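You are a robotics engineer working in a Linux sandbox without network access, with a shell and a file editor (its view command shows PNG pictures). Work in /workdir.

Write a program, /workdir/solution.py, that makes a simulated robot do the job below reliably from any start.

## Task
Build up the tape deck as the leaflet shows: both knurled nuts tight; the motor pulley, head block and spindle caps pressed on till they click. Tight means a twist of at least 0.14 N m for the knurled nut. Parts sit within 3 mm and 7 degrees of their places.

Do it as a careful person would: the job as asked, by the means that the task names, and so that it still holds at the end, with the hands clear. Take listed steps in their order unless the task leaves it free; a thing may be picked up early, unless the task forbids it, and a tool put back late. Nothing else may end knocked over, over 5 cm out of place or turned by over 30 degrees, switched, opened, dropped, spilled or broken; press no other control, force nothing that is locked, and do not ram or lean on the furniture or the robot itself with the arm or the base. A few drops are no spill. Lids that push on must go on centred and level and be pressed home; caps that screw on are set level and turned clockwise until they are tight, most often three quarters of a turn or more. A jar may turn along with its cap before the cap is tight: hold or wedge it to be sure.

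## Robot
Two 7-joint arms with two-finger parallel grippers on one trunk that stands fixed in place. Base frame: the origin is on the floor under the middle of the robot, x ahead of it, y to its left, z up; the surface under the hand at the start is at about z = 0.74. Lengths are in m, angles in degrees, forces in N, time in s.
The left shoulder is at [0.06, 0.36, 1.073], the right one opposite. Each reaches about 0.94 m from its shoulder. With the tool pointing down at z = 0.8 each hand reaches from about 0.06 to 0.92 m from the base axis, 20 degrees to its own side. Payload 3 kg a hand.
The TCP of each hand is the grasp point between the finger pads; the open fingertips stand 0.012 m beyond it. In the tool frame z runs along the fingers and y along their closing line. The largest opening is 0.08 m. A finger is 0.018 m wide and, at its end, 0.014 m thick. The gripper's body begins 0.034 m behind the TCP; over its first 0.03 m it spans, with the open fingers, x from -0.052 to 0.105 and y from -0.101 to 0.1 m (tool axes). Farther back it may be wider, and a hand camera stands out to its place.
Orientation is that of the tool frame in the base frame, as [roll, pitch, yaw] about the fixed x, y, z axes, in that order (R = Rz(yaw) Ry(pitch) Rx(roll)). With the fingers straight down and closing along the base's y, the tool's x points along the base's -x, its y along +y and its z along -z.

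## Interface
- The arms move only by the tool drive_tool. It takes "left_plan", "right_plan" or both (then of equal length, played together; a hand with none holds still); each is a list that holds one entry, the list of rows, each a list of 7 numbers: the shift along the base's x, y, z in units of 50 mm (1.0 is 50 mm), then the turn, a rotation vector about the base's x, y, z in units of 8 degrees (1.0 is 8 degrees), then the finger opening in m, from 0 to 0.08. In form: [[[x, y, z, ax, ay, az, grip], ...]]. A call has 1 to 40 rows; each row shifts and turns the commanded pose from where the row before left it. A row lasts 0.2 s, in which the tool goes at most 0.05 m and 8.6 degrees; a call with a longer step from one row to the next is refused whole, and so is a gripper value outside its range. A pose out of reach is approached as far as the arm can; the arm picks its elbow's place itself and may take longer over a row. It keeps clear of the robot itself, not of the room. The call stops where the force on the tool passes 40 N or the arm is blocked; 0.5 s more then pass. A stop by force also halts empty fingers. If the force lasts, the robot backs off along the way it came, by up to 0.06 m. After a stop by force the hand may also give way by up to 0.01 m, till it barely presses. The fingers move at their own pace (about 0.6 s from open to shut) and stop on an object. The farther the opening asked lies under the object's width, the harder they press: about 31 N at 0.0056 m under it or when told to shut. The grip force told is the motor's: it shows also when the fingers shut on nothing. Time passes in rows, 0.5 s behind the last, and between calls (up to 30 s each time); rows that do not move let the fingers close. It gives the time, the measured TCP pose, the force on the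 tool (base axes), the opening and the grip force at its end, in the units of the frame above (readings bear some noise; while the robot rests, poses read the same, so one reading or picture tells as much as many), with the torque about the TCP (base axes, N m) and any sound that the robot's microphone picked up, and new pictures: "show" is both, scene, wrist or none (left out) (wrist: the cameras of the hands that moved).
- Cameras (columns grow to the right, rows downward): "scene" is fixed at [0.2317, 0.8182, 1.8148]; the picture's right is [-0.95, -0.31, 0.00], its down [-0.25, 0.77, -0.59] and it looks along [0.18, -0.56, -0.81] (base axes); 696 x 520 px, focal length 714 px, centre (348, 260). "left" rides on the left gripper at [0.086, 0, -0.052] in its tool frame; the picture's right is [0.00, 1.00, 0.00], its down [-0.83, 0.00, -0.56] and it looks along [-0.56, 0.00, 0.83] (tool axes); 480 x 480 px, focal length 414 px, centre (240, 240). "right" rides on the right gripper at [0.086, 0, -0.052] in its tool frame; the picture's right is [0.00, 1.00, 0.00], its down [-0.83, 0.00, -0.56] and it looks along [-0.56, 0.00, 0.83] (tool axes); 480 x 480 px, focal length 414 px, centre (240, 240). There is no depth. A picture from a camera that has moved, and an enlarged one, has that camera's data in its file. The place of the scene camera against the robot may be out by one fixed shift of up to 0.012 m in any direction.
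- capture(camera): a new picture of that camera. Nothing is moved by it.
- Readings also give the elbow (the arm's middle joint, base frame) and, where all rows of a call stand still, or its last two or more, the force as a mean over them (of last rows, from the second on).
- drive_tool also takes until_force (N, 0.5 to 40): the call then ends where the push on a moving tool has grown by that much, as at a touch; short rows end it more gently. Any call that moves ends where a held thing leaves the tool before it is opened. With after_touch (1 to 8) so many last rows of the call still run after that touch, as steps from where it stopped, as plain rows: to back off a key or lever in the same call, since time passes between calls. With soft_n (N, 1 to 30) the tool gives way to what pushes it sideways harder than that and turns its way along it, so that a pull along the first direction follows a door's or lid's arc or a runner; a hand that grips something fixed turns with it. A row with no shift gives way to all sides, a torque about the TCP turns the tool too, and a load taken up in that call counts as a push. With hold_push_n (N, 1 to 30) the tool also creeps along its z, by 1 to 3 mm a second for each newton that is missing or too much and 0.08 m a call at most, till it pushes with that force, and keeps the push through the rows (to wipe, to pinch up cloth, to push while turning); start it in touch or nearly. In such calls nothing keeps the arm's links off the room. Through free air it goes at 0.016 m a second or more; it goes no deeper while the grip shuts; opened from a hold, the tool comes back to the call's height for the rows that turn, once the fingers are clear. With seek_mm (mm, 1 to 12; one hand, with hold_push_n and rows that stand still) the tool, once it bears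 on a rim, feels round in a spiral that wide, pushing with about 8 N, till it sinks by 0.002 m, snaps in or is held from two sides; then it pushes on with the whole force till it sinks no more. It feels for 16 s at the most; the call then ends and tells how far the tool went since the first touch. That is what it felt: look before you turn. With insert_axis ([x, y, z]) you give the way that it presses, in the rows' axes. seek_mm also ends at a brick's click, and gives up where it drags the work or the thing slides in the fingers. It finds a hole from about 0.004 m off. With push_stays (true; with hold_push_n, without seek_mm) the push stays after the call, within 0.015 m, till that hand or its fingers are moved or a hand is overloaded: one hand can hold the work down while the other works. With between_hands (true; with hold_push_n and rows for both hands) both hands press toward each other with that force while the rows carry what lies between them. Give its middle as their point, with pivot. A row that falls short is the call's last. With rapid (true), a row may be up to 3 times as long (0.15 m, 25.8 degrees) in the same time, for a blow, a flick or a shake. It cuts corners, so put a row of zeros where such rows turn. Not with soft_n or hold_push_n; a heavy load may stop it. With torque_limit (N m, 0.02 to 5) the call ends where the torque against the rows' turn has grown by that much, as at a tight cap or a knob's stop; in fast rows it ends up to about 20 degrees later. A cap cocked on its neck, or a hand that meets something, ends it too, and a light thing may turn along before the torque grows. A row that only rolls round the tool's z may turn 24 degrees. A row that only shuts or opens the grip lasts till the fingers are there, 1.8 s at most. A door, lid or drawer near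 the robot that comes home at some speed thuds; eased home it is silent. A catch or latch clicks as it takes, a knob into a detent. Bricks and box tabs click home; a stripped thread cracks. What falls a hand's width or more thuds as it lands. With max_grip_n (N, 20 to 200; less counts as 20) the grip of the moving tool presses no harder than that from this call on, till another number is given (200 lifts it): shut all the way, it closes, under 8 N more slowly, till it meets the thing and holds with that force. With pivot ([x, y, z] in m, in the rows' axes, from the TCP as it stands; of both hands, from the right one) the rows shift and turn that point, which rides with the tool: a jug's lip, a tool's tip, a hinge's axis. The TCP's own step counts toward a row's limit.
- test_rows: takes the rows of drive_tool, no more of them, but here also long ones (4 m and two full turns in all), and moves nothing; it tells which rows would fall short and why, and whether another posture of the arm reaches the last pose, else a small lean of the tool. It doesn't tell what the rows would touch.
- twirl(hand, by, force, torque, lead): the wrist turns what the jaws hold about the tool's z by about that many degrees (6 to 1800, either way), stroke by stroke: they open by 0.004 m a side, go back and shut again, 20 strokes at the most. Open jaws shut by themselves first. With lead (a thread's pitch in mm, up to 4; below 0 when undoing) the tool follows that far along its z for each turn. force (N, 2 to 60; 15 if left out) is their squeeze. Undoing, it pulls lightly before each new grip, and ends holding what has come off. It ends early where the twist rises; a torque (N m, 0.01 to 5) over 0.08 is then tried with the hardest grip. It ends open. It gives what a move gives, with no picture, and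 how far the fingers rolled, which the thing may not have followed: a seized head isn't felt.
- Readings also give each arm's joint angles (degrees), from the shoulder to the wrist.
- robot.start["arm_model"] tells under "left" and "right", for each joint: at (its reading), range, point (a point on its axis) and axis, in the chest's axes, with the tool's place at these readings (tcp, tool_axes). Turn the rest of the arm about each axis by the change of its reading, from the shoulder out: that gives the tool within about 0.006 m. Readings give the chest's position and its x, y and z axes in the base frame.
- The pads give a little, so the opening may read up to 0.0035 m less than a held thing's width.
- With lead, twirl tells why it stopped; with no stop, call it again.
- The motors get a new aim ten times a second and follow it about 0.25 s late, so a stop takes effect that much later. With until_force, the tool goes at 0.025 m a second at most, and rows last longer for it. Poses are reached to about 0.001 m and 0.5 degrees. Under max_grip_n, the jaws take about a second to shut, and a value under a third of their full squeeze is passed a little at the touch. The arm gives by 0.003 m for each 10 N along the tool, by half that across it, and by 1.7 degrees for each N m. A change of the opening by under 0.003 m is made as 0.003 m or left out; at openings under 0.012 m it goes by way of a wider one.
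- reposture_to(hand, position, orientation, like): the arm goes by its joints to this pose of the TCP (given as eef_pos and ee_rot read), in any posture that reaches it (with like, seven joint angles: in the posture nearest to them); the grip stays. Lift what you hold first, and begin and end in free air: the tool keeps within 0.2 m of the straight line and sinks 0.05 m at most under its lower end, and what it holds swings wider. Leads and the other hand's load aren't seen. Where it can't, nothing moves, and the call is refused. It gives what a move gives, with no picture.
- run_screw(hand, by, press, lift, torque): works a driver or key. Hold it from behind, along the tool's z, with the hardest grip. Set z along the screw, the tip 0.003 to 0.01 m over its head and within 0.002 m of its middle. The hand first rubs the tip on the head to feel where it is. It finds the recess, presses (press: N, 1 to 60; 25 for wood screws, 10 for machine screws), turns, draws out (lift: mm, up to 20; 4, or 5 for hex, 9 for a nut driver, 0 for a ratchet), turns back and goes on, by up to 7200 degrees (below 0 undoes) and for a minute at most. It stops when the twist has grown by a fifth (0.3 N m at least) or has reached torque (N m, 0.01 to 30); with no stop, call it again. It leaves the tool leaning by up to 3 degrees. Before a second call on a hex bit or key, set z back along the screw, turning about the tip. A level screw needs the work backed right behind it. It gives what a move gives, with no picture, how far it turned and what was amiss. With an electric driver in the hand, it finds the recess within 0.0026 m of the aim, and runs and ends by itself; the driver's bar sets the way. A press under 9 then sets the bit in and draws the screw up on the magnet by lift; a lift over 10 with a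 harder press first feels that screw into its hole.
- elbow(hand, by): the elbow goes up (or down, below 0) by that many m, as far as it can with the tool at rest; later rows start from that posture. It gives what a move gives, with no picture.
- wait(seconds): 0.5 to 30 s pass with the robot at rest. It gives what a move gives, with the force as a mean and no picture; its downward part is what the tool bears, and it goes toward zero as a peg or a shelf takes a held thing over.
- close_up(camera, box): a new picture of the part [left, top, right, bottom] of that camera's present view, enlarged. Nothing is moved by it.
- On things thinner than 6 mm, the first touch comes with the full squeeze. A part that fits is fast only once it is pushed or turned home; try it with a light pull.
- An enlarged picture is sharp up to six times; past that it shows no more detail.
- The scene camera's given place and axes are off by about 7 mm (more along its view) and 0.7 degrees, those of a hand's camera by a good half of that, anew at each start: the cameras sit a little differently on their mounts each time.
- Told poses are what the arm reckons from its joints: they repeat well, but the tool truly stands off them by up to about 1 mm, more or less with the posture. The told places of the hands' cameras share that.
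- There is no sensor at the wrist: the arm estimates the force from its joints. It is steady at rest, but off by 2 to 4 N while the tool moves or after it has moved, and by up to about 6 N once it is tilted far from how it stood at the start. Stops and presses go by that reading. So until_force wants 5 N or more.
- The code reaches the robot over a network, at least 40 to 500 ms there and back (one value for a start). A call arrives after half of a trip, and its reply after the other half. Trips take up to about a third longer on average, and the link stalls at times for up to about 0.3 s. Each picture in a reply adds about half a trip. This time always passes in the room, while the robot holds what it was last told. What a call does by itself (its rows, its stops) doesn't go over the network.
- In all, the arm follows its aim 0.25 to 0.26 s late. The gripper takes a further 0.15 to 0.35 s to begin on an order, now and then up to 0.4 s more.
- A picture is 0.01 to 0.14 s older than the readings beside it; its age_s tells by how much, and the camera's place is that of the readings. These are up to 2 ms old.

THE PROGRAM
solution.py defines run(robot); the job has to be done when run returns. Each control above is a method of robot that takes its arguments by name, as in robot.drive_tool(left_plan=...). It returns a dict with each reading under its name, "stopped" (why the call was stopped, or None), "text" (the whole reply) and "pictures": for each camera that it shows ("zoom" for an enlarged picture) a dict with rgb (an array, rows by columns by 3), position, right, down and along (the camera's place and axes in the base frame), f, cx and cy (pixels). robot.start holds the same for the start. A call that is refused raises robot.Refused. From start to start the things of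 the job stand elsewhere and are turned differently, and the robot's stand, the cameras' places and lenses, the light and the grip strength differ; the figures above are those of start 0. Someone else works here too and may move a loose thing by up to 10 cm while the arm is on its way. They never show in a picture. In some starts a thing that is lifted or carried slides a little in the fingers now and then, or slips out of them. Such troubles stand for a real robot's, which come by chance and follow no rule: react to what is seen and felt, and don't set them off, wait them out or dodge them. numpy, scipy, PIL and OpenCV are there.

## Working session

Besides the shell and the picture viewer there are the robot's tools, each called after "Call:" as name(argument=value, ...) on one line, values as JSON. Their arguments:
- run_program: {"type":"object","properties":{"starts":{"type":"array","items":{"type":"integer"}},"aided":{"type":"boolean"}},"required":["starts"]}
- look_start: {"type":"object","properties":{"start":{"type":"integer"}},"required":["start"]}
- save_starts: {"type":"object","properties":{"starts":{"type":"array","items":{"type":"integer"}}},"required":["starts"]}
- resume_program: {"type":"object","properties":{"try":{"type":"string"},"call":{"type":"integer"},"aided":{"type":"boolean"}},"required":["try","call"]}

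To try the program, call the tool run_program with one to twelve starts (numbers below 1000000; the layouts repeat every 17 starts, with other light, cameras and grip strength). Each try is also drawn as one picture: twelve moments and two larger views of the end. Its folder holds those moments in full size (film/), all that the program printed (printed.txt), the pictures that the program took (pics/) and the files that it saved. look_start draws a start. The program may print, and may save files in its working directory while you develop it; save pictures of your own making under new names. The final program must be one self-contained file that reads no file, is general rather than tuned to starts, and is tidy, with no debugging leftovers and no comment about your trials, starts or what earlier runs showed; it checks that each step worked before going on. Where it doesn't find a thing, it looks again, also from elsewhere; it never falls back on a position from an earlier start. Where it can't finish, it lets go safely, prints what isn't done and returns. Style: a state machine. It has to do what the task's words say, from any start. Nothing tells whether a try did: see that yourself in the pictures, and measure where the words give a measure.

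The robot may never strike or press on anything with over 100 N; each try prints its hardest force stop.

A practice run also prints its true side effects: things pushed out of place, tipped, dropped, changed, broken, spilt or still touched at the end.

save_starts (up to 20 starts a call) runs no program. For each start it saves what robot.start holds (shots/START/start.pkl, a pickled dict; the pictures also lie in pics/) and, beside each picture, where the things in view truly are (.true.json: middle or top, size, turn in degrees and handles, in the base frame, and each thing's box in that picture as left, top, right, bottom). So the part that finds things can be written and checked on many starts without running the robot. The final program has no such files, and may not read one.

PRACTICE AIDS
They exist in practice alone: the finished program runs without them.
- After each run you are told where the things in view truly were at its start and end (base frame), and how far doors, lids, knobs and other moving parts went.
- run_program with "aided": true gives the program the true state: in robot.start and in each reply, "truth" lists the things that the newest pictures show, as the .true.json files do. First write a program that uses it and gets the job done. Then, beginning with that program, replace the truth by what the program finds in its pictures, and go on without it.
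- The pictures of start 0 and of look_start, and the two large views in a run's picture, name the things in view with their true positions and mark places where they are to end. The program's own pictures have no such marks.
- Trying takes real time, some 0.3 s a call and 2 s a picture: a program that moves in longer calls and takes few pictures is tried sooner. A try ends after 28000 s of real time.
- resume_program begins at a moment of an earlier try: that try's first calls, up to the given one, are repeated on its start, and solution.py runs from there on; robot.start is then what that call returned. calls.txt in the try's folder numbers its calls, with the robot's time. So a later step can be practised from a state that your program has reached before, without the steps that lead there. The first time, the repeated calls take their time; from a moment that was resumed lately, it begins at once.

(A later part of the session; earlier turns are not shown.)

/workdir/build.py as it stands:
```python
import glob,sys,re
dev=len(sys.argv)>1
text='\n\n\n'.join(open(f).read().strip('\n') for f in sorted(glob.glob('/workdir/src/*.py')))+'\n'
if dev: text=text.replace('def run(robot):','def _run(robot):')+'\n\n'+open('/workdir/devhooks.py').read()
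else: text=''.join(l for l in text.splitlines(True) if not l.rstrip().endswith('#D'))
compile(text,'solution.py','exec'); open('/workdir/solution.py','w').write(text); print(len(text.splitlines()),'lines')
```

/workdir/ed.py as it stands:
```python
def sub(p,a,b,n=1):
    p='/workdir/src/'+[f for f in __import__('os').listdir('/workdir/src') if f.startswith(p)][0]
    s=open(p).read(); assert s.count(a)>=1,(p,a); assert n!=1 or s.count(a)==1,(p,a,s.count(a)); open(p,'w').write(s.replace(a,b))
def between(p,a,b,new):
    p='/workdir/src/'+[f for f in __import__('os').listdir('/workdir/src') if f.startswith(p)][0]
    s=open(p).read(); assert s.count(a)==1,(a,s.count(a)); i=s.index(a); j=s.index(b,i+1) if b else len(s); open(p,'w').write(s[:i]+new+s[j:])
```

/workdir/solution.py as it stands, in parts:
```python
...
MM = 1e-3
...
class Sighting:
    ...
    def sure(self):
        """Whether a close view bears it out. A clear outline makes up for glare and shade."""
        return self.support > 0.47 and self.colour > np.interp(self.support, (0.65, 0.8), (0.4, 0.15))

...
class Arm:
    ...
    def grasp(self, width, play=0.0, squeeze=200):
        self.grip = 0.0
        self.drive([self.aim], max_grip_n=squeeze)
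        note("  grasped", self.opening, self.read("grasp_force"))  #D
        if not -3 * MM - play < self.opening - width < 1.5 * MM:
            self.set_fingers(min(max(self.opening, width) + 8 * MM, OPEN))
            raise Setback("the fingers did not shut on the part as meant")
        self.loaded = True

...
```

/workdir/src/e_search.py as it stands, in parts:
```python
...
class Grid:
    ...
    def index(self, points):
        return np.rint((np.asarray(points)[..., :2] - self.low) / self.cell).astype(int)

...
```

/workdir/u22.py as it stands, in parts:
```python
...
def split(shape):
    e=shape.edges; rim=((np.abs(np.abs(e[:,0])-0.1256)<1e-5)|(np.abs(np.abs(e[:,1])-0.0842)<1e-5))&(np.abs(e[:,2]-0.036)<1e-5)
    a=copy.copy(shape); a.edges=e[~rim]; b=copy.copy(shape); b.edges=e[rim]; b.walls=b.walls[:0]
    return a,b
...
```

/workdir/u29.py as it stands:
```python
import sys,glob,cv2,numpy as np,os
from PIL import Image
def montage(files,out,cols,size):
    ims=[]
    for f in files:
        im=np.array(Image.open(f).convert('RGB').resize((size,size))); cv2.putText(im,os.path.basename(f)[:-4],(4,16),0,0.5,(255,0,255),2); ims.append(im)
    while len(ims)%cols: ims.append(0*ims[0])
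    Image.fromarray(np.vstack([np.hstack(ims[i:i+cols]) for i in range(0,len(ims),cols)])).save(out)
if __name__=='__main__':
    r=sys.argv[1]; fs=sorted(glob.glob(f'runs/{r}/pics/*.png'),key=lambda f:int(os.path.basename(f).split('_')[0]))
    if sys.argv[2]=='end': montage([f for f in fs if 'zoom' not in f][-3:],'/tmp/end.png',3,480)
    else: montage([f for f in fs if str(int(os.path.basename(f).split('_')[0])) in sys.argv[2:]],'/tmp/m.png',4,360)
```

```bash
cd /workdir && cat > u33.py <<'E'
import glob,re,collections,numpy as np
D=collections.defaultdict(list); T=collections.Counter()
fl=lambda s:[float(x) for x in re.findall(r'-?\d+\.?\d*(?:e-?\d+)?',s)]
for f in sorted(glob.glob('/workdir/runs/0[23]*/log.txt')):
    n=f[14:-8]; w=None
    if n<'026': continue
    for l in open(f):
        m=re.match(r'([A-Z_]+) t=\d+ (.*) (left|right) \[',l)
        if m: state,kind=m[1],m[2]
        if l.startswith('  deck '): v=fl(l); D['deck support',''].append((v[0],n)); D['deck shift',''].append((np.hypot(v[2],v[3]),n)); D['deck dz',''].append((v[4],n))
        if l.startswith('  closer'): 
            v=fl(l.split(']')[0])
            if len(v)>2: D['closer sup',kind].append((v[1],n)); D['closer col',kind].append((v[2],n))
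        if l.startswith('  grasp '): w=float(re.search(r' w (\S+)',l)[1])
        if l.startswith('  grasped') and state=='PICK': D['width miss',kind].append(((fl(l)[0]-w)*1e3,n))
        if l.startswith('  proud'): D['proud',kind].append((fl(l)[0],n))
        if l.startswith('  check'): D['check z',kind].append((fl(l)[4],n))
        if l.startswith('  review'):
            k=l[9:l.index('(')].strip(); v=np.array(fl(l[l.index('('):])).reshape(-1,3); v=v[v[:,2]>0.02]
            if len(v): D['review best',k].append((max(min(a-0.4,b-0.3) for a,b,_ in v),n))
        if l.startswith('TROUBLE') and n>'030z': T[state,kind,l.strip()[8:70]]+=1
for k,v in sorted(D.items()):
    a=np.array([x[0] for x in v]); print(*k,len(a),np.percentile(a,[0,2,10,50,90,98,100]).round(2).tolist())
E
python u33.py
```

```text
check z () 8 [0.43, 0.43, 0.45, 0.68, 0.86, 1.0, 1.03]
check z flywheel 47 [-0.14, 0.13, 0.32, 0.72, 1.03, 2.26, 2.37]
check z guide roller 71 [-0.27, -0.09, 0.35, 0.74, 1.08, 1.28, 1.62]
check z head block 40 [-1.27, -1.22, -1.12, -0.84, -0.6, 0.28, 0.48]
check z head plate 37 [-0.76, -0.76, -0.55, -0.14, 0.4, 0.61, 0.66]
check z idler wheel 49 [0.3, 0.35, 0.43, 0.79, 1.06, 1.32, 1.35]
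check z knurled nut 190 [-0.2, -0.01, 0.31, 1.13, 5.41, 5.72, 5.95]
check z motor pulley 53 [-0.29, -0.16, 0.23, 0.46, 0.77, 2.09, 2.22]
check z pinch roller 35 [-0.21, -0.17, 0.05, 0.37, 0.71, 0.9, 0.91]
check z reel table 76 [0.34, 0.43, 0.55, 0.84, 1.19, 1.39, 1.46]
check z spindle cap 96 [-0.95, -0.21, 0.13, 0.62, 1.94, 2.31, 2.41]
closer col flywheel 74 [0.12, 0.28, 0.66, 0.75, 0.99, 1.0, 1.0]
closer col guide roller 222 [0.42, 0.52, 0.89, 0.98, 1.0, 1.0, 1.0]
closer col head block 93 [0.27, 0.3, 0.7, 0.88, 0.97, 1.0, 1.0]
closer col head plate 157 [0.68, 0.78, 0.95, 0.97, 0.98, 0.98, 0.99]
closer col idler wheel 83 [0.71, 0.73, 0.93, 0.99, 1.0, 1.0, 1.0]
closer col knurled nut 200 [0.34, 0.61, 0.7, 0.88, 1.0, 1.0, 1.0]
closer col motor pulley 135 [0.1, 0.12, 0.75, 0.89, 0.96, 1.0, 1.0]
closer col pinch roller 60 [0.06, 0.08, 0.78, 0.95, 0.99, 1.0, 1.0]
closer col reel table 110 [0.35, 0.42, 0.94, 0.97, 0.99, 1.0, 1.0]
closer col spindle cap 163 [0.0, 0.0, 0.92, 1.0, 1.0, 1.0, 1.0]
closer sup flywheel 74 [0.06, 0.12, 0.78, 0.83, 0.85, 0.86, 0.87]
closer sup guide roller 222 [0.07, 0.2, 0.29, 0.83, 0.87, 0.88, 0.89]
closer sup head block 93 [0.04, 0.04, 0.57, 0.83, 0.86, 0.88, 0.89]
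closer sup head plate 157 [0.46, 0.54, 0.65, 0.86, 0.88, 0.89, 0.9]
closer sup idler wheel 83 [0.09, 0.09, 0.8, 0.88, 0.9, 0.9, 0.9]
closer sup knurled nut 200 [0.06, 0.1, 0.32, 0.72, 0.77, 0.79, 0.9]
closer sup motor pulley 135 [0.03, 0.09, 0.76, 0.82, 0.87, 0.88, 0.88]
closer sup pinch roller 60 [0.06, 0.07, 0.67, 0.86, 0.87, 0.88, 0.89]
closer sup reel table 110 [0.04, 0.05, 0.77, 0.82, 0.85, 0.86, 0.87]
closer sup spindle cap 163 [0.06, 0.07, 0.78, 0.85, 0.88, 0.89, 0.92]
deck dz  1250 [-2.04, -0.67, -0.35, 0.12, 0.6, 0.97, 1.65]
deck shift  1250 [0.01, 0.12, 0.27, 0.69, 1.56, 2.33, 3.57]
deck support  1250 [0.56, 0.62, 0.66, 0.72, 0.77, 0.8, 0.84]
proud flywheel 47 [-0.23, -0.18, -0.14, 0.27, 0.58, 0.89, 1.13]
proud guide roller 120 [-1.24, -0.47, 0.36, 1.25, 20.92, 22.12, 22.39]
proud head block 37 [-0.17, -0.16, 0.07, 0.49, 1.04, 7.31, 7.38]
proud head plate 61 [-1.13, -0.96, -0.59, 0.07, 30.35, 30.49, 30.53]
proud idler wheel 88 [-0.31, -0.22, 0.17, 0.67, 21.29, 21.82, 22.05]
proud knurled nut 123 [3.96, 4.51, 4.97, 5.81, 11.01, 11.65, 12.31]
proud motor pulley 60 [0.91, 1.0, 1.31, 1.73, 10.7, 11.06, 11.3]
proud pinch roller 42 [-0.87, -0.82, -0.18, 0.28, 19.58, 20.17, 20.21]
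proud reel table 110 [-0.26, 0.12, 0.55, 1.23, 34.9, 35.59, 36.18]
proud spindle cap 73 [0.23, 0.31, 0.56, 1.07, 1.73, 1.91, 1.98]
review best flywheel 33 [0.26, 0.28, 0.32, 0.35, 0.38, 0.39, 0.4]
review best guide roller 66 [0.36, 0.38, 0.41, 0.45, 0.47, 0.48, 0.49]
review best head block 33 [0.33, 0.34, 0.36, 0.42, 0.45, 0.47, 0.48]
review best head plate 33 [0.44, 0.45, 0.46, 0.49, 0.51, 0.52, 0.52]
review best idler wheel 33 [0.38, 0.39, 0.41, 0.42, 0.45, 0.45, 0.45]
review best knurled nut 66 [0.24, 0.26, 0.27, 0.3, 0.34, 0.35, 0.36]
review best motor pulley 33 [0.3, 0.31, 0.34, 0.37, 0.4, 0.41, 0.42]
review best pinch roller 33 [0.36, 0.37, 0.38, 0.42, 0.45, 0.46, 0.48]
review best reel table 66 [0.37, 0.38, 0.39, 0.41, 0.43, 0.45, 0.47]
review best spindle cap 66 [0.32, 0.35, 0.38, 0.43, 0.46, 0.48, 0.48]
width miss flywheel 59 [-0.5, -0.4, -0.32, -0.2, 0.1, 0.1, 0.1]
width miss guide roller 136 [-2.44, -1.83, -1.6, -1.0, -0.4, -0.4, -0.1]
width miss head block 77 [-36.0, -0.84, -0.6, -0.5, -0.2, -0.2, 3.0]
width miss head plate 102 [-4.9, -4.9, -0.9, -0.6, -0.3, -0.3, -0.1]
width miss idler wheel 76 [-1.8, -1.6, -1.5, -1.2, -0.7, -0.55, -0.4]
width miss knurled nut 138 [-18.0, -7.4, -0.5, -0.2, 0.1, 0.3, 0.3]
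width miss motor pulley 127 [-1.9, -1.8, -1.54, -1.1, -0.76, -0.55, -0.4]
width miss pinch roller 52 [-1.22, -1.2, -0.8, -0.5, -0.3, -0.1, 3.3]
width miss reel table 103 [-8.65, -1.6, -1.4, -1.1, -0.62, -0.4, -0.4]
width miss spindle cap 131 [-1.5, -1.34, -1.2, -1.0, -0.7, -0.6, -0.6]
```

```bash
cd /workdir && python - <<'E'
from ed import *
sub('g','if not -3 * MM - play < self.opening','if not -3.6 * MM - play < self.opening')
E
python build.py && python tidy.py && cp solution.py sol_041.py
```

```text
2436 lines
long []
dev []
once ['survey', 'review', 'push', 'LEANING', 'inspect', 'choose', 'recover', 'tighten']
undefined set()
```

Call:
run_program(starts=[160,161,162,163,164,165,166,167,168,169])

```text
start 160: the program ran to its end; ended at 1183 s after 657 calls; force stops 0; side effects: none; picture: runs/041_start160/film.png
truly, at the start (base frame, m): tape deck middle [0.557, 0.087, 0.785], turned -92.0 degrees; brass flywheel middle [0.422, -0.075, 0.771], turned -89.0 degrees; idler wheel middle [0.388, -0.244, 0.76], turned -67.0 degrees; reel table middle [0.491, -0.123, 0.763], turned -180.0 degrees; guide roller middle [0.604, -0.235, 0.759], turned -139.0 degrees; reel table middle [0.605, -0.128, 0.763], turned -90.0 degrees; guide roller middle [0.656, -0.09, 0.759], turned 33.0 degrees; head plate middle [0.54, 0.365, 0.775], turned 0.0 degrees; pinch roller middle [0.65, 0.313, 0.759], turned 170.0 degrees; motor pulley middle [0.559, -0.141, 0.758], turned -113.0 degrees; spindle cap middle [0.681, -0.208, 0.758], turned 124.0 degrees; spindle cap middle [0.632, -0.179, 0.758], turned 154.0 degrees; head block middle [0.386, 0.357, 0.76], turned 135.0 degrees; knurled nut middle [0.625, 0.273, 0.757], turned -117.0 degrees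; knurled nut middle [0.663, 0.246, 0.757], turned -123.0 degrees; wheel board middle [0.54, -0.17, 0.748], turned -90.0 degrees
truly, at the end (base frame, m): tape deck middle [0.556, 0.087, 0.785], turned -92.0 degrees; brass flywheel middle [0.516, 0.067, 0.801], turned -131.0 degrees; idler wheel middle [0.562, 0.066, 0.79], turned 13.0 degrees; reel table middle [0.606, 0.002, 0.807], turned 18.0 degrees; guide roller middle [0.549, -0.026, 0.812], turned 149.0 degrees; reel table middle [0.611, 0.169, 0.807], turned 136.0 degrees; guide roller middle [0.557, 0.201, 0.812], turned 25.0 degrees; head plate middle [0.509, 0.09, 0.811], turned -92.0 degrees; pinch roller middle [0.5, 0.068, 0.812], turned 98.0 degrees; motor pulley middle [0.588, 0.064, 0.791], turned 157.0 degrees; spindle cap middle [0.605, 0.002, 0.828], turned 114.0 degrees; spindle cap middle [0.611, 0.17, 0.828], turned -179.0 degrees; head block middle [0.519, 0.121, 0.814], turned -93.0 degrees; knurled nut middle [0.511, 0.175, 0.81], turned -179.0 degrees; knurled nut middle [0.505, 0.003, 0.81], turned -104.0 degrees
The tape deck is built up.

start 161: the program ran to its end; ended at 1186 s after 691 calls; force stops 0; side effects: none; picture: runs/041_start161/film.png
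truly, at the start (base frame, m): tape deck middle [0.592, 0.103, 0.785], turned -172.0 degrees; brass flywheel middle [0.646, -0.119, 0.773], turned 42.0 degrees; idler wheel middle [0.429, -0.193, 0.758], turned 51.0 degrees; reel table middle [0.563, -0.056, 0.763], turned 83.0 degrees; guide roller middle [0.739, -0.167, 0.759], turned -159.0 degrees; reel table middle [0.623, -0.202, 0.763], turned -68.0 degrees; guide roller middle [0.726, -0.041, 0.759], turned -31.0 degrees; head plate middle [0.589, 0.406, 0.775], turned -6.0 degrees; pinch roller middle [0.546, 0.298, 0.759], turned -163.0 degrees; motor pulley middle [0.492, -0.213, 0.752], turned -94.0 degrees; spindle cap middle [0.445, -0.132, 0.758], turned 135.0 degrees; spindle cap middle [0.571, -0.127, 0.758], turned -169.0 degrees; head block middle [0.561, 0.352, 0.76], turned -24.0 degrees; knurled nut middle [0.445, 0.348, 0.757], turned -153.0 degrees; knurled nut middle [0.466, 0.432, 0.757], turned -126.0 degrees; wheel board middle [0.59, -0.12, 0.748], turned -90.0 degrees
truly, at the end (base frame, m): tape deck middle [0.591, 0.103, 0.785], turned -172.0 degrees; brass flywheel middle [0.564, 0.14, 0.801], turned 140.0 degrees; idler wheel middle [0.57, 0.094, 0.79], turned 163.0 degrees; guide roller middle [0.479, 0.09, 0.812], turned -49.0 degrees; reel table middle [0.516, 0.04, 0.807], turned -69.0 degrees; guide roller middle [0.703, 0.122, 0.812], turned 124.0 degrees; head plate middle [0.585, 0.151, 0.811], turned -172.0 degrees; pinch roller middle [0.562, 0.155, 0.812], turned -135.0 degrees; spindle cap middle [0.515, 0.04, 0.828], turned -137.0 degrees; head block middle [0.618, 0.146, 0.814], turned -172.0 degrees; knurled nut middle [0.67, 0.163, 0.81], turned -156.0 degrees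; knurled nut middle [0.499, 0.139, 0.81], turned -138.0 degrees
The tape deck is built up.

start 162: the program ran to its end; ended at 1721 s after 1076 calls; force stops 0; side effects: none; picture: runs/041_start162/film.png
truly, at the start (base frame, m): tape deck middle [0.61, 0.18, 0.785], turned -90.0 degrees; brass flywheel middle [0.437, -0.046, 0.773], turned -143.0 degrees; idler wheel middle [0.45, -0.146, 0.76], turned -68.0 degrees; reel table middle [0.572, -0.153, 0.763], turned -175.0 degrees; guide roller middle [0.732, -0.081, 0.759], turned -63.0 degrees; reel table middle [0.685, 0.006, 0.763], turned -115.0 degrees; guide roller middle [0.605, -0.082, 0.759], turned -137.0 degrees; head plate middle [0.59, 0.465, 0.775], turned 0.0 degrees; pinch roller middle [0.65, 0.534, 0.75], turned 4.0 degrees; motor pulley middle [0.511, -0.06, 0.758], turned 139.0 degrees; spindle cap middle [0.793, -0.146, 0.747], turned -71.0 degrees; spindle cap middle [0.508, -0.124, 0.758], turned 32.0 degrees; head block middle [0.52, 0.323, 0.751], turned 3.0 degrees; knurled nut middle [0.439, 0.381, 0.757], turned -87.0 degrees; knurled nut middle [0.525, 0.416, 0.757], turned 126.0 degrees; wheel board middle [0.59, -0.07, 0.748], turned -90.0 degrees
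truly, at the end (base frame, m): tape deck middle [0.609, 0.18, 0.785], turned -90.0 degrees; brass flywheel middle [0.569, 0.158, 0.801], turned -133.0 degrees; idler wheel middle [0.615, 0.158, 0.79], turned -8.0 degrees; reel table middle [0.661, 0.264, 0.807], turned -105.0 degrees; guide roller middle [0.606, 0.293, 0.812], turned -66.0 degrees; head plate middle [0.561, 0.179, 0.811], turned -90.0 degrees; pinch roller middle [0.554, 0.158, 0.812], turned 168.0 degrees; spindle cap middle [0.661, 0.264, 0.828], turned 23.0 degrees; head block middle [0.57, 0.212, 0.814], turned -90.0 degrees; knurled nut middle [0.561, 0.266, 0.81], turned -158.0 degrees
fit: the part has slipped out of the fingers
survey: the pictures of the deck do not agree
set_down: the part has slipped out of the fingers
The tape deck is built up.

start 163: the program ran to its end; ended at 1932 s after 915 calls; force stops 0; side effects: none; picture: runs/041_start163/film.png
truly, at the start (base frame, m): tape deck middle [0.45, -0.013, 0.785], turned 35.0 degrees; brass flywheel middle [0.324, -0.211, 0.773], turned -119.0 degrees; idler wheel middle [0.278, -0.296, 0.757], turned -173.0 degrees; reel table middle [0.42, -0.228, 0.763], turned -90.0 degrees; guide roller middle [0.381, -0.292, 0.759], turned -148.0 degrees; reel table middle [0.396, -0.361, 0.762], turned -53.0 degrees; guide roller middle [0.515, -0.243, 0.759], turned -179.0 degrees; head plate middle [0.44, 0.265, 0.775], turned 0.0 degrees; pinch roller middle [0.385, 0.207, 0.759], turned -10.0 degrees; motor pulley middle [0.559, -0.158, 0.748], turned 128.0 degrees; spindle cap middle [0.303, -0.398, 0.747], turned 80.0 degrees; spindle cap middle [0.608, -0.35, 0.747], turned 82.0 degrees; head block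 middle [0.575, 0.23, 0.76], turned 64.0 degrees; knurled nut middle [0.435, 0.202, 0.757], turned -134.0 degrees; knurled nut middle [0.389, 0.167, 0.757], turned -169.0 degrees; wheel board middle [0.44, -0.27, 0.748], turned -90.0 degrees
truly, at the end (base frame, m): tape deck middle [0.45, -0.013, 0.785], turned 35.0 degrees; brass flywheel middle [0.491, -0.033, 0.801], turned -174.0 degrees; idler wheel middle [0.464, 0.005, 0.79], turned 4.0 degrees; reel table middle [0.351, -0.019, 0.807], turned -5.0 degrees; guide roller middle [0.358, -0.081, 0.812], turned -174.0 degrees; reel table middle [0.488, 0.077, 0.807], turned -103.0 degrees; guide roller middle [0.544, 0.049, 0.812], turned 145.0 degrees; head plate middle [0.477, -0.053, 0.811], turned 35.0 degrees; pinch roller middle [0.499, -0.047, 0.812], turned -165.0 degrees; motor pulley middle [0.449, 0.026, 0.791], turned -158.0 degrees; spindle cap middle [0.351, -0.019, 0.828], turned 1.0 degrees; spindle cap middle [0.488, 0.078, 0.828], turned -146.0 degrees; head block middle [0.445, -0.064, 0.814], turned 35.0 degrees; knurled nut middle [0.407, -0.102, 0.81], turned 77.0 degrees; knurled nut middle [0.548, -0.003, 0.81], turned 107.0 degrees; putty tin middle [0.52, -0.525, 0.757], turned -100.0 degrees
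pick: the knurled nut has moved
inspect: the knurled nut is not where it was seen
The tape deck is built up.

start 164: the program ran to its end; ended at 1559 s after 928 calls; force stops 0; side effects: none; picture: runs/041_start164/film.png
truly, at the start (base frame, m): tape deck middle [0.56, -0.02, 0.785], turned -90.0 degrees; brass flywheel middle [0.376, -0.225, 0.771], turned -80.0 degrees; idler wheel middle [0.432, -0.297, 0.76], turned -146.0 degrees; reel table middle [0.656, -0.348, 0.763], turned 117.0 degrees; guide roller middle [0.613, -0.353, 0.759], turned -131.0 degrees; reel table middle [0.637, -0.206, 0.763], turned -23.0 degrees; guide roller middle [0.583, -0.298, 0.759], turned -107.0 degrees; head plate middle [0.544, 0.266, 0.775], turned -2.0 degrees; pinch roller middle [0.619, 0.207, 0.759], turned -52.0 degrees; motor pulley middle [0.694, -0.283, 0.758], turned -100.0 degrees; spindle cap middle [0.456, -0.242, 0.758], turned 135.0 degrees; spindle cap middle [0.557, -0.33, 0.758], turned -86.0 degrees; head block middle [0.363, 0.204, 0.751], turned -72.0 degrees; knurled nut middle [0.398, 0.277, 0.757], turned -58.0 degrees; knurled nut middle [0.548, 0.197, 0.757], turned 136.0 degrees; wheel board middle [0.544, -0.286, 0.748], turned -86.0 degrees
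truly, at the end (base frame, m): tape deck middle [0.558, -0.02, 0.785], turned -90.0 degrees; brass flywheel middle [0.518, -0.042, 0.801], turned 51.0 degrees; idler wheel middle [0.565, -0.041, 0.79], turned -36.0 degrees; reel table middle [0.611, -0.103, 0.807], turned 163.0 degrees; guide roller middle [0.556, -0.132, 0.812], turned -112.0 degrees; reel table middle [0.61, 0.065, 0.807], turned 32.0 degrees; guide roller middle [0.556, 0.093, 0.812], turned -156.0 degrees; head plate middle [0.511, -0.019, 0.811], turned -90.0 degrees; pinch roller middle [0.503, -0.041, 0.812], turned -52.0 degrees; motor pulley middle [0.591, -0.041, 0.791], turned 127.0 degrees; spindle cap middle [0.61, 0.065, 0.828], turned -175.0 degrees; spindle cap middle [0.611, -0.103, 0.828], turned -46.0 degrees; head block middle [0.52, 0.013, 0.814], turned -91.0 degrees; knurled nut middle [0.511, -0.106, 0.81], turned -107.0 degrees; knurled nut middle [0.51, 0.066, 0.81], turned 148.0 degrees
fit: the part has slipped out of the fingers
fit: the part has slipped out of the fingers
The tape deck is built up.

start 165: the program ran to its end; ended at 2022 s after 1157 calls; force stops 0; side effects: none; picture: runs/041_start165/film.png
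truly, at the start (base frame, m): tape deck middle [0.642, 0.14, 0.785], turned -12.0 degrees; brass flywheel middle [0.479, -0.035, 0.771], turned -130.0 degrees; idler wheel middle [0.785, -0.202, 0.757], turned 31.0 degrees; reel table middle [0.647, -0.074, 0.763], turned 147.0 degrees; guide roller middle [0.523, -0.096, 0.759], turned 110.0 degrees; reel table middle [0.724, -0.068, 0.763], turned 4.0 degrees; guide roller middle [0.682, -0.165, 0.759], turned -92.0 degrees; head plate middle [0.64, 0.415, 0.775], turned 0.0 degrees; pinch roller middle [0.765, 0.322, 0.759], turned 2.0 degrees; motor pulley middle [0.556, -0.186, 0.758], turned 160.0 degrees; spindle cap middle [0.641, -0.243, 0.747], turned -83.0 degrees; spindle cap middle [0.591, -0.237, 0.747], turned -175.0 degrees; head block middle [0.516, 0.286, 0.757], turned 89.0 degrees; knurled nut middle [0.612, 0.298, 0.757], turned -167.0 degrees; knurled nut middle [0.708, 0.493, 0.749], turned -3.0 degrees; wheel board middle [0.643, -0.108, 0.748], turned -90.0 degrees
truly, at the end (base frame, m): tape deck middle [0.641, 0.139, 0.785], turned -12.0 degrees; brass flywheel middle [0.654, 0.096, 0.801], turned 24.0 degrees; idler wheel middle [0.664, 0.14, 0.79], turned 81.0 degrees; reel table middle [0.571, 0.208, 0.807], turned -95.0 degrees; guide roller middle [0.531, 0.16, 0.812], turned -157.0 degrees; reel table middle [0.735, 0.172, 0.807], turned 22.0 degrees; guide roller middle [0.751, 0.112, 0.812], turned -69.0 degrees; head plate middle [0.631, 0.092, 0.811], turned -12.0 degrees; pinch roller middle [0.65, 0.08, 0.812], turned -21.0 degrees; motor pulley middle [0.67, 0.166, 0.791], turned -76.0 degrees; spindle cap middle [0.735, 0.172, 0.828], turned 147.0 degrees; spindle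 cap middle [0.57, 0.208, 0.828], turned -161.0 degrees; head block middle [0.601, 0.108, 0.814], turned -13.0 degrees; knurled nut middle [0.547, 0.111, 0.81], turned -57.0 degrees; knurled nut middle [0.715, 0.074, 0.81], turned -110.0 degrees
set_down: the part has slipped out of the fingers
set_down: the part has slipped out of the fingers
set_down: the part has slipped out of the fingers
The tape deck is built up.

start 166: the program ran to its end; ended at 1435 s after 737 calls; force stops 0; side effects: none; picture: runs/041_start166/film.png
truly, at the start (base frame, m): tape deck middle [0.661, 0.187, 0.785], turned -90.0 degrees; brass flywheel middle [0.581, -0.013, 0.773], turned -67.0 degrees; idler wheel middle [0.665, -0.04, 0.76], turned -5.0 degrees; reel table middle [0.492, -0.096, 0.763], turned -60.0 degrees; guide roller middle [0.635, -0.088, 0.759], turned 176.0 degrees; reel table middle [0.729, 0.008, 0.763], turned 131.0 degrees; guide roller middle [0.62, -0.156, 0.747], turned 95.0 degrees; head plate middle [0.618, 0.465, 0.775], turned 5.0 degrees; pinch roller middle [0.757, 0.373, 0.759], turned -73.0 degrees; motor pulley middle [0.568, -0.076, 0.758], turned -118.0 degrees; spindle cap middle [0.768, -0.112, 0.758], turned 110.0 degrees; spindle cap middle [0.77, -0.056, 0.758], turned 151.0 degrees; head block middle [0.642, 0.377, 0.76], turned -89.0 degrees; knurled nut middle [0.745, 0.415, 0.757], turned -49.0 degrees; knurled nut middle [0.573, 0.342, 0.757], turned -62.0 degrees; deck parts board middle [0.621, 0.431, 0.751], turned -85.0 degrees
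truly, at the end (base frame, m): tape deck middle [0.659, 0.186, 0.785], turned -90.0 degrees; brass flywheel middle [0.62, 0.165, 0.801], turned -27.0 degrees; idler wheel middle [0.666, 0.165, 0.79], turned 4.0 degrees; reel table middle [0.712, 0.103, 0.807], turned -100.0 degrees; guide roller middle [0.656, 0.299, 0.812], turned 158.0 degrees; reel table middle [0.711, 0.27, 0.807], turned 141.0 degrees; guide roller middle [0.657, 0.074, 0.812], turned -101.0 degrees; head plate middle [0.612, 0.186, 0.811], turned -90.0 degrees; pinch roller middle [0.604, 0.164, 0.812], turned -23.0 degrees; motor pulley middle [0.692, 0.165, 0.791], turned -118.0 degrees; spindle cap middle [0.712, 0.103, 0.828], turned 41.0 degrees; spindle cap middle [0.711, 0.271, 0.828], turned 104.0 degrees; head block middle [0.621, 0.218, 0.814], turned -90.0 degrees; knurled nut middle [0.612, 0.1, 0.81], turned 4.0 degrees; knurled nut middle [0.611, 0.272, 0.81], turned -6.0 degrees
The tape deck is built up.

start 167: the program ran to its end; ended at 1236 s after 689 calls; force stops 0; side effects: none; picture: runs/041_start167/film.png
truly, at the start (base frame, m): tape deck middle [0.522, 0.081, 0.785], turned -92.0 degrees; brass flywheel middle [0.335, -0.188, 0.773], turned -109.0 degrees; idler wheel middle [0.419, -0.261, 0.758], turned 169.0 degrees; reel table middle [0.493, -0.095, 0.763], turned -111.0 degrees; guide roller middle [0.522, -0.148, 0.759], turned -70.0 degrees; reel table middle [0.385, -0.09, 0.763], turned -11.0 degrees; guide roller middle [0.637, -0.227, 0.759], turned 106.0 degrees; head plate middle [0.481, 0.362, 0.775], turned -2.0 degrees; pinch roller middle [0.603, 0.263, 0.759], turned 113.0 degrees; motor pulley middle [0.625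, -0.089, 0.758], turned 169.0 degrees; spindle cap middle [0.525, -0.198, 0.758], turned -84.0 degrees; spindle cap middle [0.623, -0.156, 0.758], turned -77.0 degrees; head block middle [0.452, 0.273, 0.76], turned -173.0 degrees; knurled nut middle [0.396, 0.289, 0.757], turned 152.0 degrees; knurled nut middle [0.351, 0.25, 0.757], turned -154.0 degrees; deck parts board middle [0.48, 0.327, 0.751], turned -92.0 degrees
truly, at the end (base frame, m): tape deck middle [0.521, 0.081, 0.785], turned -92.0 degrees; brass flywheel middle [0.48, 0.06, 0.801], turned -11.0 degrees; idler wheel middle [0.526, 0.059, 0.79], turned -89.0 degrees; reel table middle [0.575, 0.164, 0.807], turned -112.0 degrees; guide roller middle [0.521, 0.194, 0.812], turned 7.0 degrees; reel table middle [0.57, -0.004, 0.807], turned 7.0 degrees; guide roller middle [0.515, -0.031, 0.812], turned 34.0 degrees; head plate middle [0.473, 0.083, 0.811], turned -92.0 degrees; pinch roller middle [0.465, 0.061, 0.812], turned 171.0 degrees; motor pulley middle [0.553, 0.058, 0.791], turned -15.0 degrees; spindle cap middle [0.57, -0.004, 0.828], turned -65.0 degrees; spindle cap middle [0.575, 0.164, 0.828], turned -91.0 degrees; head block middle [0.483, 0.115, 0.814], turned -92.0 degrees; knurled nut middle [0.475, 0.169, 0.81], turned 44.0 degrees; knurled nut middle [0.47, -0.003, 0.81], turned 117.0 degrees
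The tape deck is built up.

start 168: the program ran to its end; ended at 1306 s after 667 calls; force stops 0; side effects: none; picture: runs/041_start168/film.png
truly, at the start (base frame, m): tape deck middle [0.589, 0.05, 0.785], turned 9.0 degrees; brass flywheel middle [0.493, -0.141, 0.773], turned 28.0 degrees; idler wheel middle [0.485, -0.212, 0.76], turned -75.0 degrees; reel table middle [0.573, -0.182, 0.763], turned -89.0 degrees; guide roller middle [0.728, -0.139, 0.759], turned 111.0 degrees; reel table middle [0.645, -0.155, 0.763], turned 88.0 degrees; guide roller middle [0.459, -0.308, 0.759], turned 14.0 degrees; head plate middle [0.597, 0.312, 0.775], turned 2.0 degrees; pinch roller middle [0.709, 0.177, 0.75], turned -2.0 degrees; motor pulley middle [0.628, -0.275, 0.758], turned -106.0 degrees; spindle cap middle [0.549, -0.269, 0.758], turned -89.0 degrees; spindle cap middle [0.546, -0.306, 0.758], turned -66.0 degrees; head block middle [0.632, 0.194, 0.76], turned -112.0 degrees; knurled nut middle [0.579, 0.193, 0.757], turned -63.0 degrees; knurled nut middle [0.466, 0.253, 0.757], turned -161.0 degrees; deck parts board middle [0.598, 0.277, 0.751], turned -88.0 degrees
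truly, at the end (base frame, m): tape deck middle [0.588, 0.05, 0.785], turned 9.0 degrees; brass flywheel middle [0.617, 0.013, 0.801], turned -12.0 degrees; idler wheel middle [0.609, 0.06, 0.79], turned -96.0 degrees; reel table middle [0.497, 0.087, 0.807], turned -90.0 degrees; guide roller middle [0.477, 0.029, 0.812], turned 178.0 degrees; reel table middle [0.663, 0.114, 0.807], turned -53.0 degrees; guide roller middle [0.701, 0.065, 0.812], turned 123.0 degrees; head plate middle [0.596, 0.003, 0.811], turned 9.0 degrees; pinch roller middle [0.619, -0.002, 0.812], turned 40.0 degrees; motor pulley middle [0.605, 0.085, 0.791], turned -171.0 degrees; spindle cap middle [0.497, 0.087, 0.828], turned -91.0 degrees; spindle cap middle [0.663, 0.114, 0.828], turned -58.0 degrees; head block middle [0.563, 0.006, 0.814], turned 9.0 degrees; knurled nut middle [0.511, -0.012, 0.81], turned -101.0 degrees; knurled nut middle [0.681, 0.016, 0.81], turned -33.0 degrees
The tape deck is built up.

start 169: the program ran to its end; ended at 2176 s after 1342 calls; force stops 0; side effects: none; picture: runs/041_start169/film.png
truly, at the start (base frame, m): tape deck middle [0.466, -0.032, 0.785], turned -91.0 degrees; brass flywheel middle [0.3, -0.228, 0.773], turned -120.0 degrees; idler wheel middle [0.323, -0.362, 0.758], turned -154.0 degrees; reel table middle [0.463, -0.258, 0.763], turned 175.0 degrees; guide roller middle [0.559, -0.293, 0.759], turned 98.0 degrees; reel table middle [0.4, -0.361, 0.761], turned -177.0 degrees; guide roller middle [0.261, -0.301, 0.747], turned -99.0 degrees; head plate middle [0.43, 0.266, 0.775], turned 5.0 degrees; pinch roller middle [0.291, 0.218, 0.759], turned -79.0 degrees; motor pulley middle [0.56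, -0.226, 0.758], turned 101.0 degrees; spindle cap middle [0.465, -0.348, 0.758], turned 19.0 degrees; spindle cap middle [0.637, -0.312, 0.747], turned -87.0 degrees; head block middle [0.47, 0.141, 0.758], turned -52.0 degrees; knurled nut middle [0.349, 0.204, 0.757], turned 125.0 degrees; knurled nut middle [0.56, 0.262, 0.757], turned -39.0 degrees; tape deck leaflet middle [0.721, 0.087, 0.873], turned -89.0 degrees
truly, at the end (base frame, m): tape deck middle [0.466, -0.032, 0.785], turned -91.0 degrees; brass flywheel middle [0.425, -0.053, 0.801], turned -61.0 degrees; idler wheel middle [0.471, -0.054, 0.79], turned -102.0 degrees; reel table middle [0.52, 0.051, 0.807], turned 88.0 degrees; guide roller middle [0.465, 0.081, 0.812], turned 174.0 degrees; reel table middle [0.516, -0.117, 0.807], turned -56.0 degrees; guide roller middle [0.461, -0.145, 0.812], turned -41.0 degrees; head plate middle [0.418, -0.031, 0.811], turned -91.0 degrees; pinch roller middle [0.41, -0.053, 0.812], turned -120.0 degrees; motor pulley middle [0.498, -0.055, 0.791], turned 2.0 degrees; spindle cap middle [0.516, -0.117, 0.828], turned -102.0 degrees; spindle cap middle [0.519, 0.051, 0.828], turned -144.0 degrees; head block middle [0.428, 0.001, 0.814], turned -91.0 degrees; knurled nut middle [0.419, 0.055, 0.81], turned 145.0 degrees; knurled nut middle [0.416, -0.117, 0.81], turned -88.0 degrees; putty tin middle [0.52, -0.525, 0.757], turned -100.0 degrees
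pick: the motor pulley has moved
inspect: the motor pulley is not where it was seen
fit: the part has slipped out of the fingers
fit: the part has slipped out of the fingers
fit: the head block does not go onto its seat
fit: the head block does not go onto its seat
set_down: the part has slipped out of the fingers
The tape deck is built up.
```

```bash
cd /workdir && cmp solution.py sol_041.py && echo same && python u29.py 041_start161 end && cp /tmp/end.png /tmp/end161.png && python u29.py 041_start162 end && cp /tmp/end.png /tmp/end162.png; ls /tmp/end16*.png
```

```text
same
/tmp/end161.png
/tmp/end162.png
```

View /tmp/end161.png

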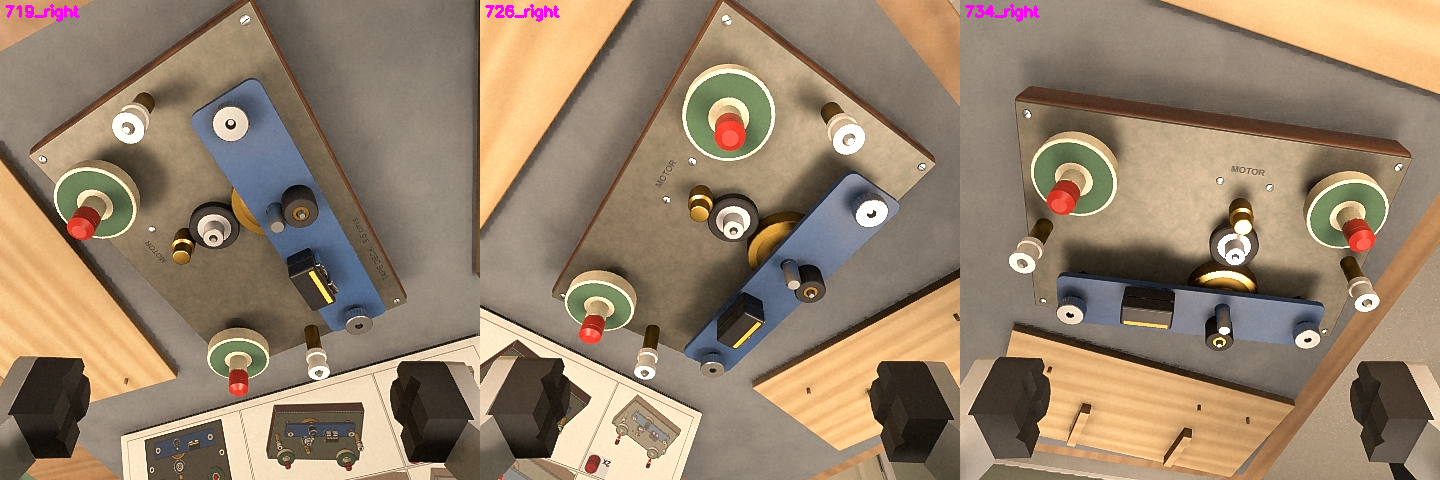

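View /tmp/end162.png

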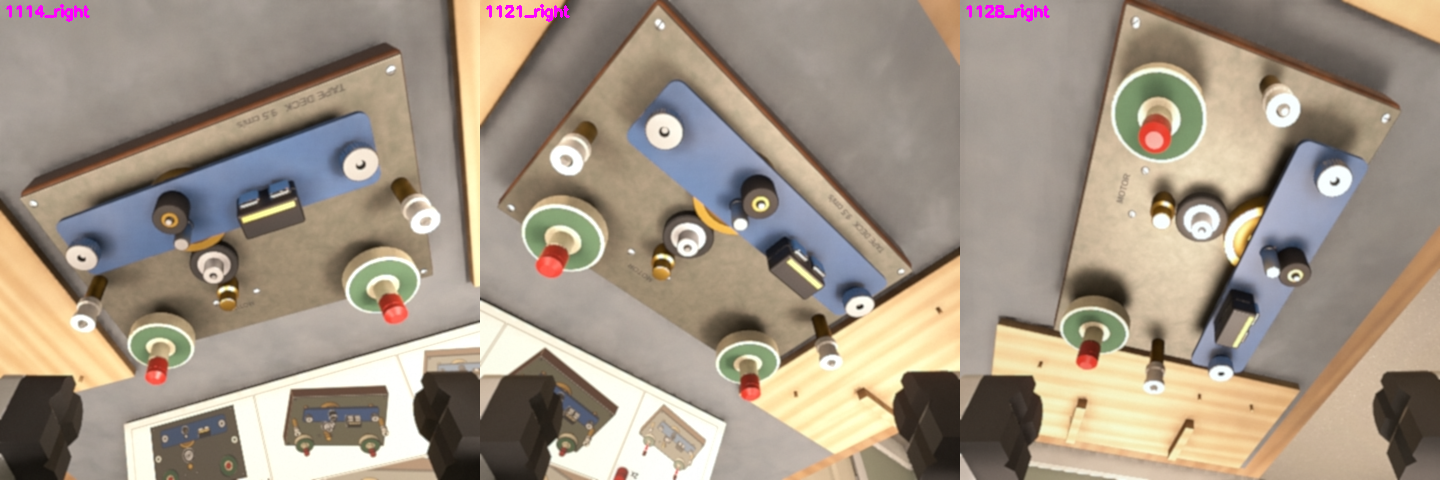

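```bash
cd /workdir && D=$(ls -d */041_start160 041_start160 2>/dev/null | head -1); echo $D; P=$(dirname $D); ls $D | head; for s in 160 161 162 163 164 165 166 167 168 169; do d=$P/041_start$s; echo "== $s"; cat $d/printed.txt | head -30; done; echo; grep -n -i "twirl" $P/041_start161/calls.txt | head -20; grep -c -i click $P/041_start161/calls.txt
```

```text
runs/041_start160
calls.txt
film
film.png
pics
printed.txt
solution.py
== 160
The tape deck is built up.
== 161
The tape deck is built up.
== 162
fit: the part has slipped out of the fingers
survey: the pictures of the deck do not agree
set_down: the part has slipped out of the fingers
The tape deck is built up.
== 163
pick: the knurled nut has moved
inspect: the knurled nut is not where it was seen
The tape deck is built up.
== 164
fit: the part has slipped out of the fingers
fit: the part has slipped out of the fingers
The tape deck is built up.
== 165
set_down: the part has slipped out of the fingers
set_down: the part has slipped out of the fingers
set_down: the part has slipped out of the fingers
The tape deck is built up.
== 166
The tape deck is built up.
== 167
The tape deck is built up.
== 168
The tape deck is built up.
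== 169
pick: the motor pulley has moved
inspect: the motor pulley is not where it was seen
fit: the part has slipped out of the fingers
fit: the part has slipped out of the fingers
fit: the head block does not go onto its seat
fit: the head block does not go onto its seat
set_down: the part has slipped out of the fingers
The tape deck is built up.

316:316 463.1 s twirl
325:325 530.3 s twirl
334:334 562.4 s twirl
345:345 583.0 s twirl
384:384 695.4 s twirl
393:393 763.2 s twirl
406:406 797.0 s twirl
417:417 817.7 s twirl
0
```

```bash
cd /workdir && grep -n -i "click\|twirl\|TIGHT" solution.py | head -60; python tidy.py
```

```text
478:    clicks: bool = False
487:    seat(PULLEY, PINS["motor"], 3, 12, 2, clicks=True), seat(FLYWHEEL, PINS["flywheel"], 2, 26),
490:    seat(PINCH, (22, -55), 27, 21), seat(HEAD, (-32, -36), 27, 9, 1, clicks=True),
493:    *(seat(CAP, PINS[name], 44, 10, 1.5, clicks=True) for name in ("reel 1", "reel 2")),
1281:        self.loaded = self.clicked = False
1316:        self.clicked |= any(word in str(reply.get("heard")) for word in ("snap", "click"))
1378:        """Pushes along the fingers, ever harder, till it clicks, and eases off."""
1380:            if not self.clicked:
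1382:        if not self.clicked:
1386:    def twirl(self, angle):
1388:        reply = self.robot.twirl(hand=self.hand, by=min(angle, 1800), force=NUT_SQUEEZE, torque=NUT_TWIST,
1801:    LOOSE = auto()      # across it anyhow, to get it out of a tight place
2064:PUSHES, TWIRLS = 3, 8   # the most goes at one part
2081:    TIGHTEN = auto()
2123:            arm.dead_ends, arm.clicked = [], False
2309:        self.placing, self.fastened, self.twists, arm.clicked = hold, False, 0, False
2315:                return State.PRESS if seat.clicks else State.RELEASE
2338:        self.fastened |= seat.clicks and arm.clicked
2345:        if not down or (seat.clicks or seat.screws) and not self.fastened:
2346:            return State.TIGHTEN if seat.screws else State.PUSH
2365:        arm.clicked = False
2370:        self.confirm(arm.clicked or self.fastened or not self.seat.clicks, PUSHES, "no click was heard")
2375:    def tighten(self):
2376:        """Takes the nut anew and turns it on. It is tight once its twist has risen in two such grips."""
2378:        if self.tries > TWIRLS:
2385:        self.twists += arm.twirl(360 * (max(self.proud, 0) / NUT_PITCH + 1.5))
2386:        self.confirm(self.twists > 1, TWIRLS, "it was not felt to be tight")
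long []
dev []
once ['tighten', 'inspect', 'push', 'choose', 'survey', 'review', 'LEANING', 'recover']
undefined set()
```

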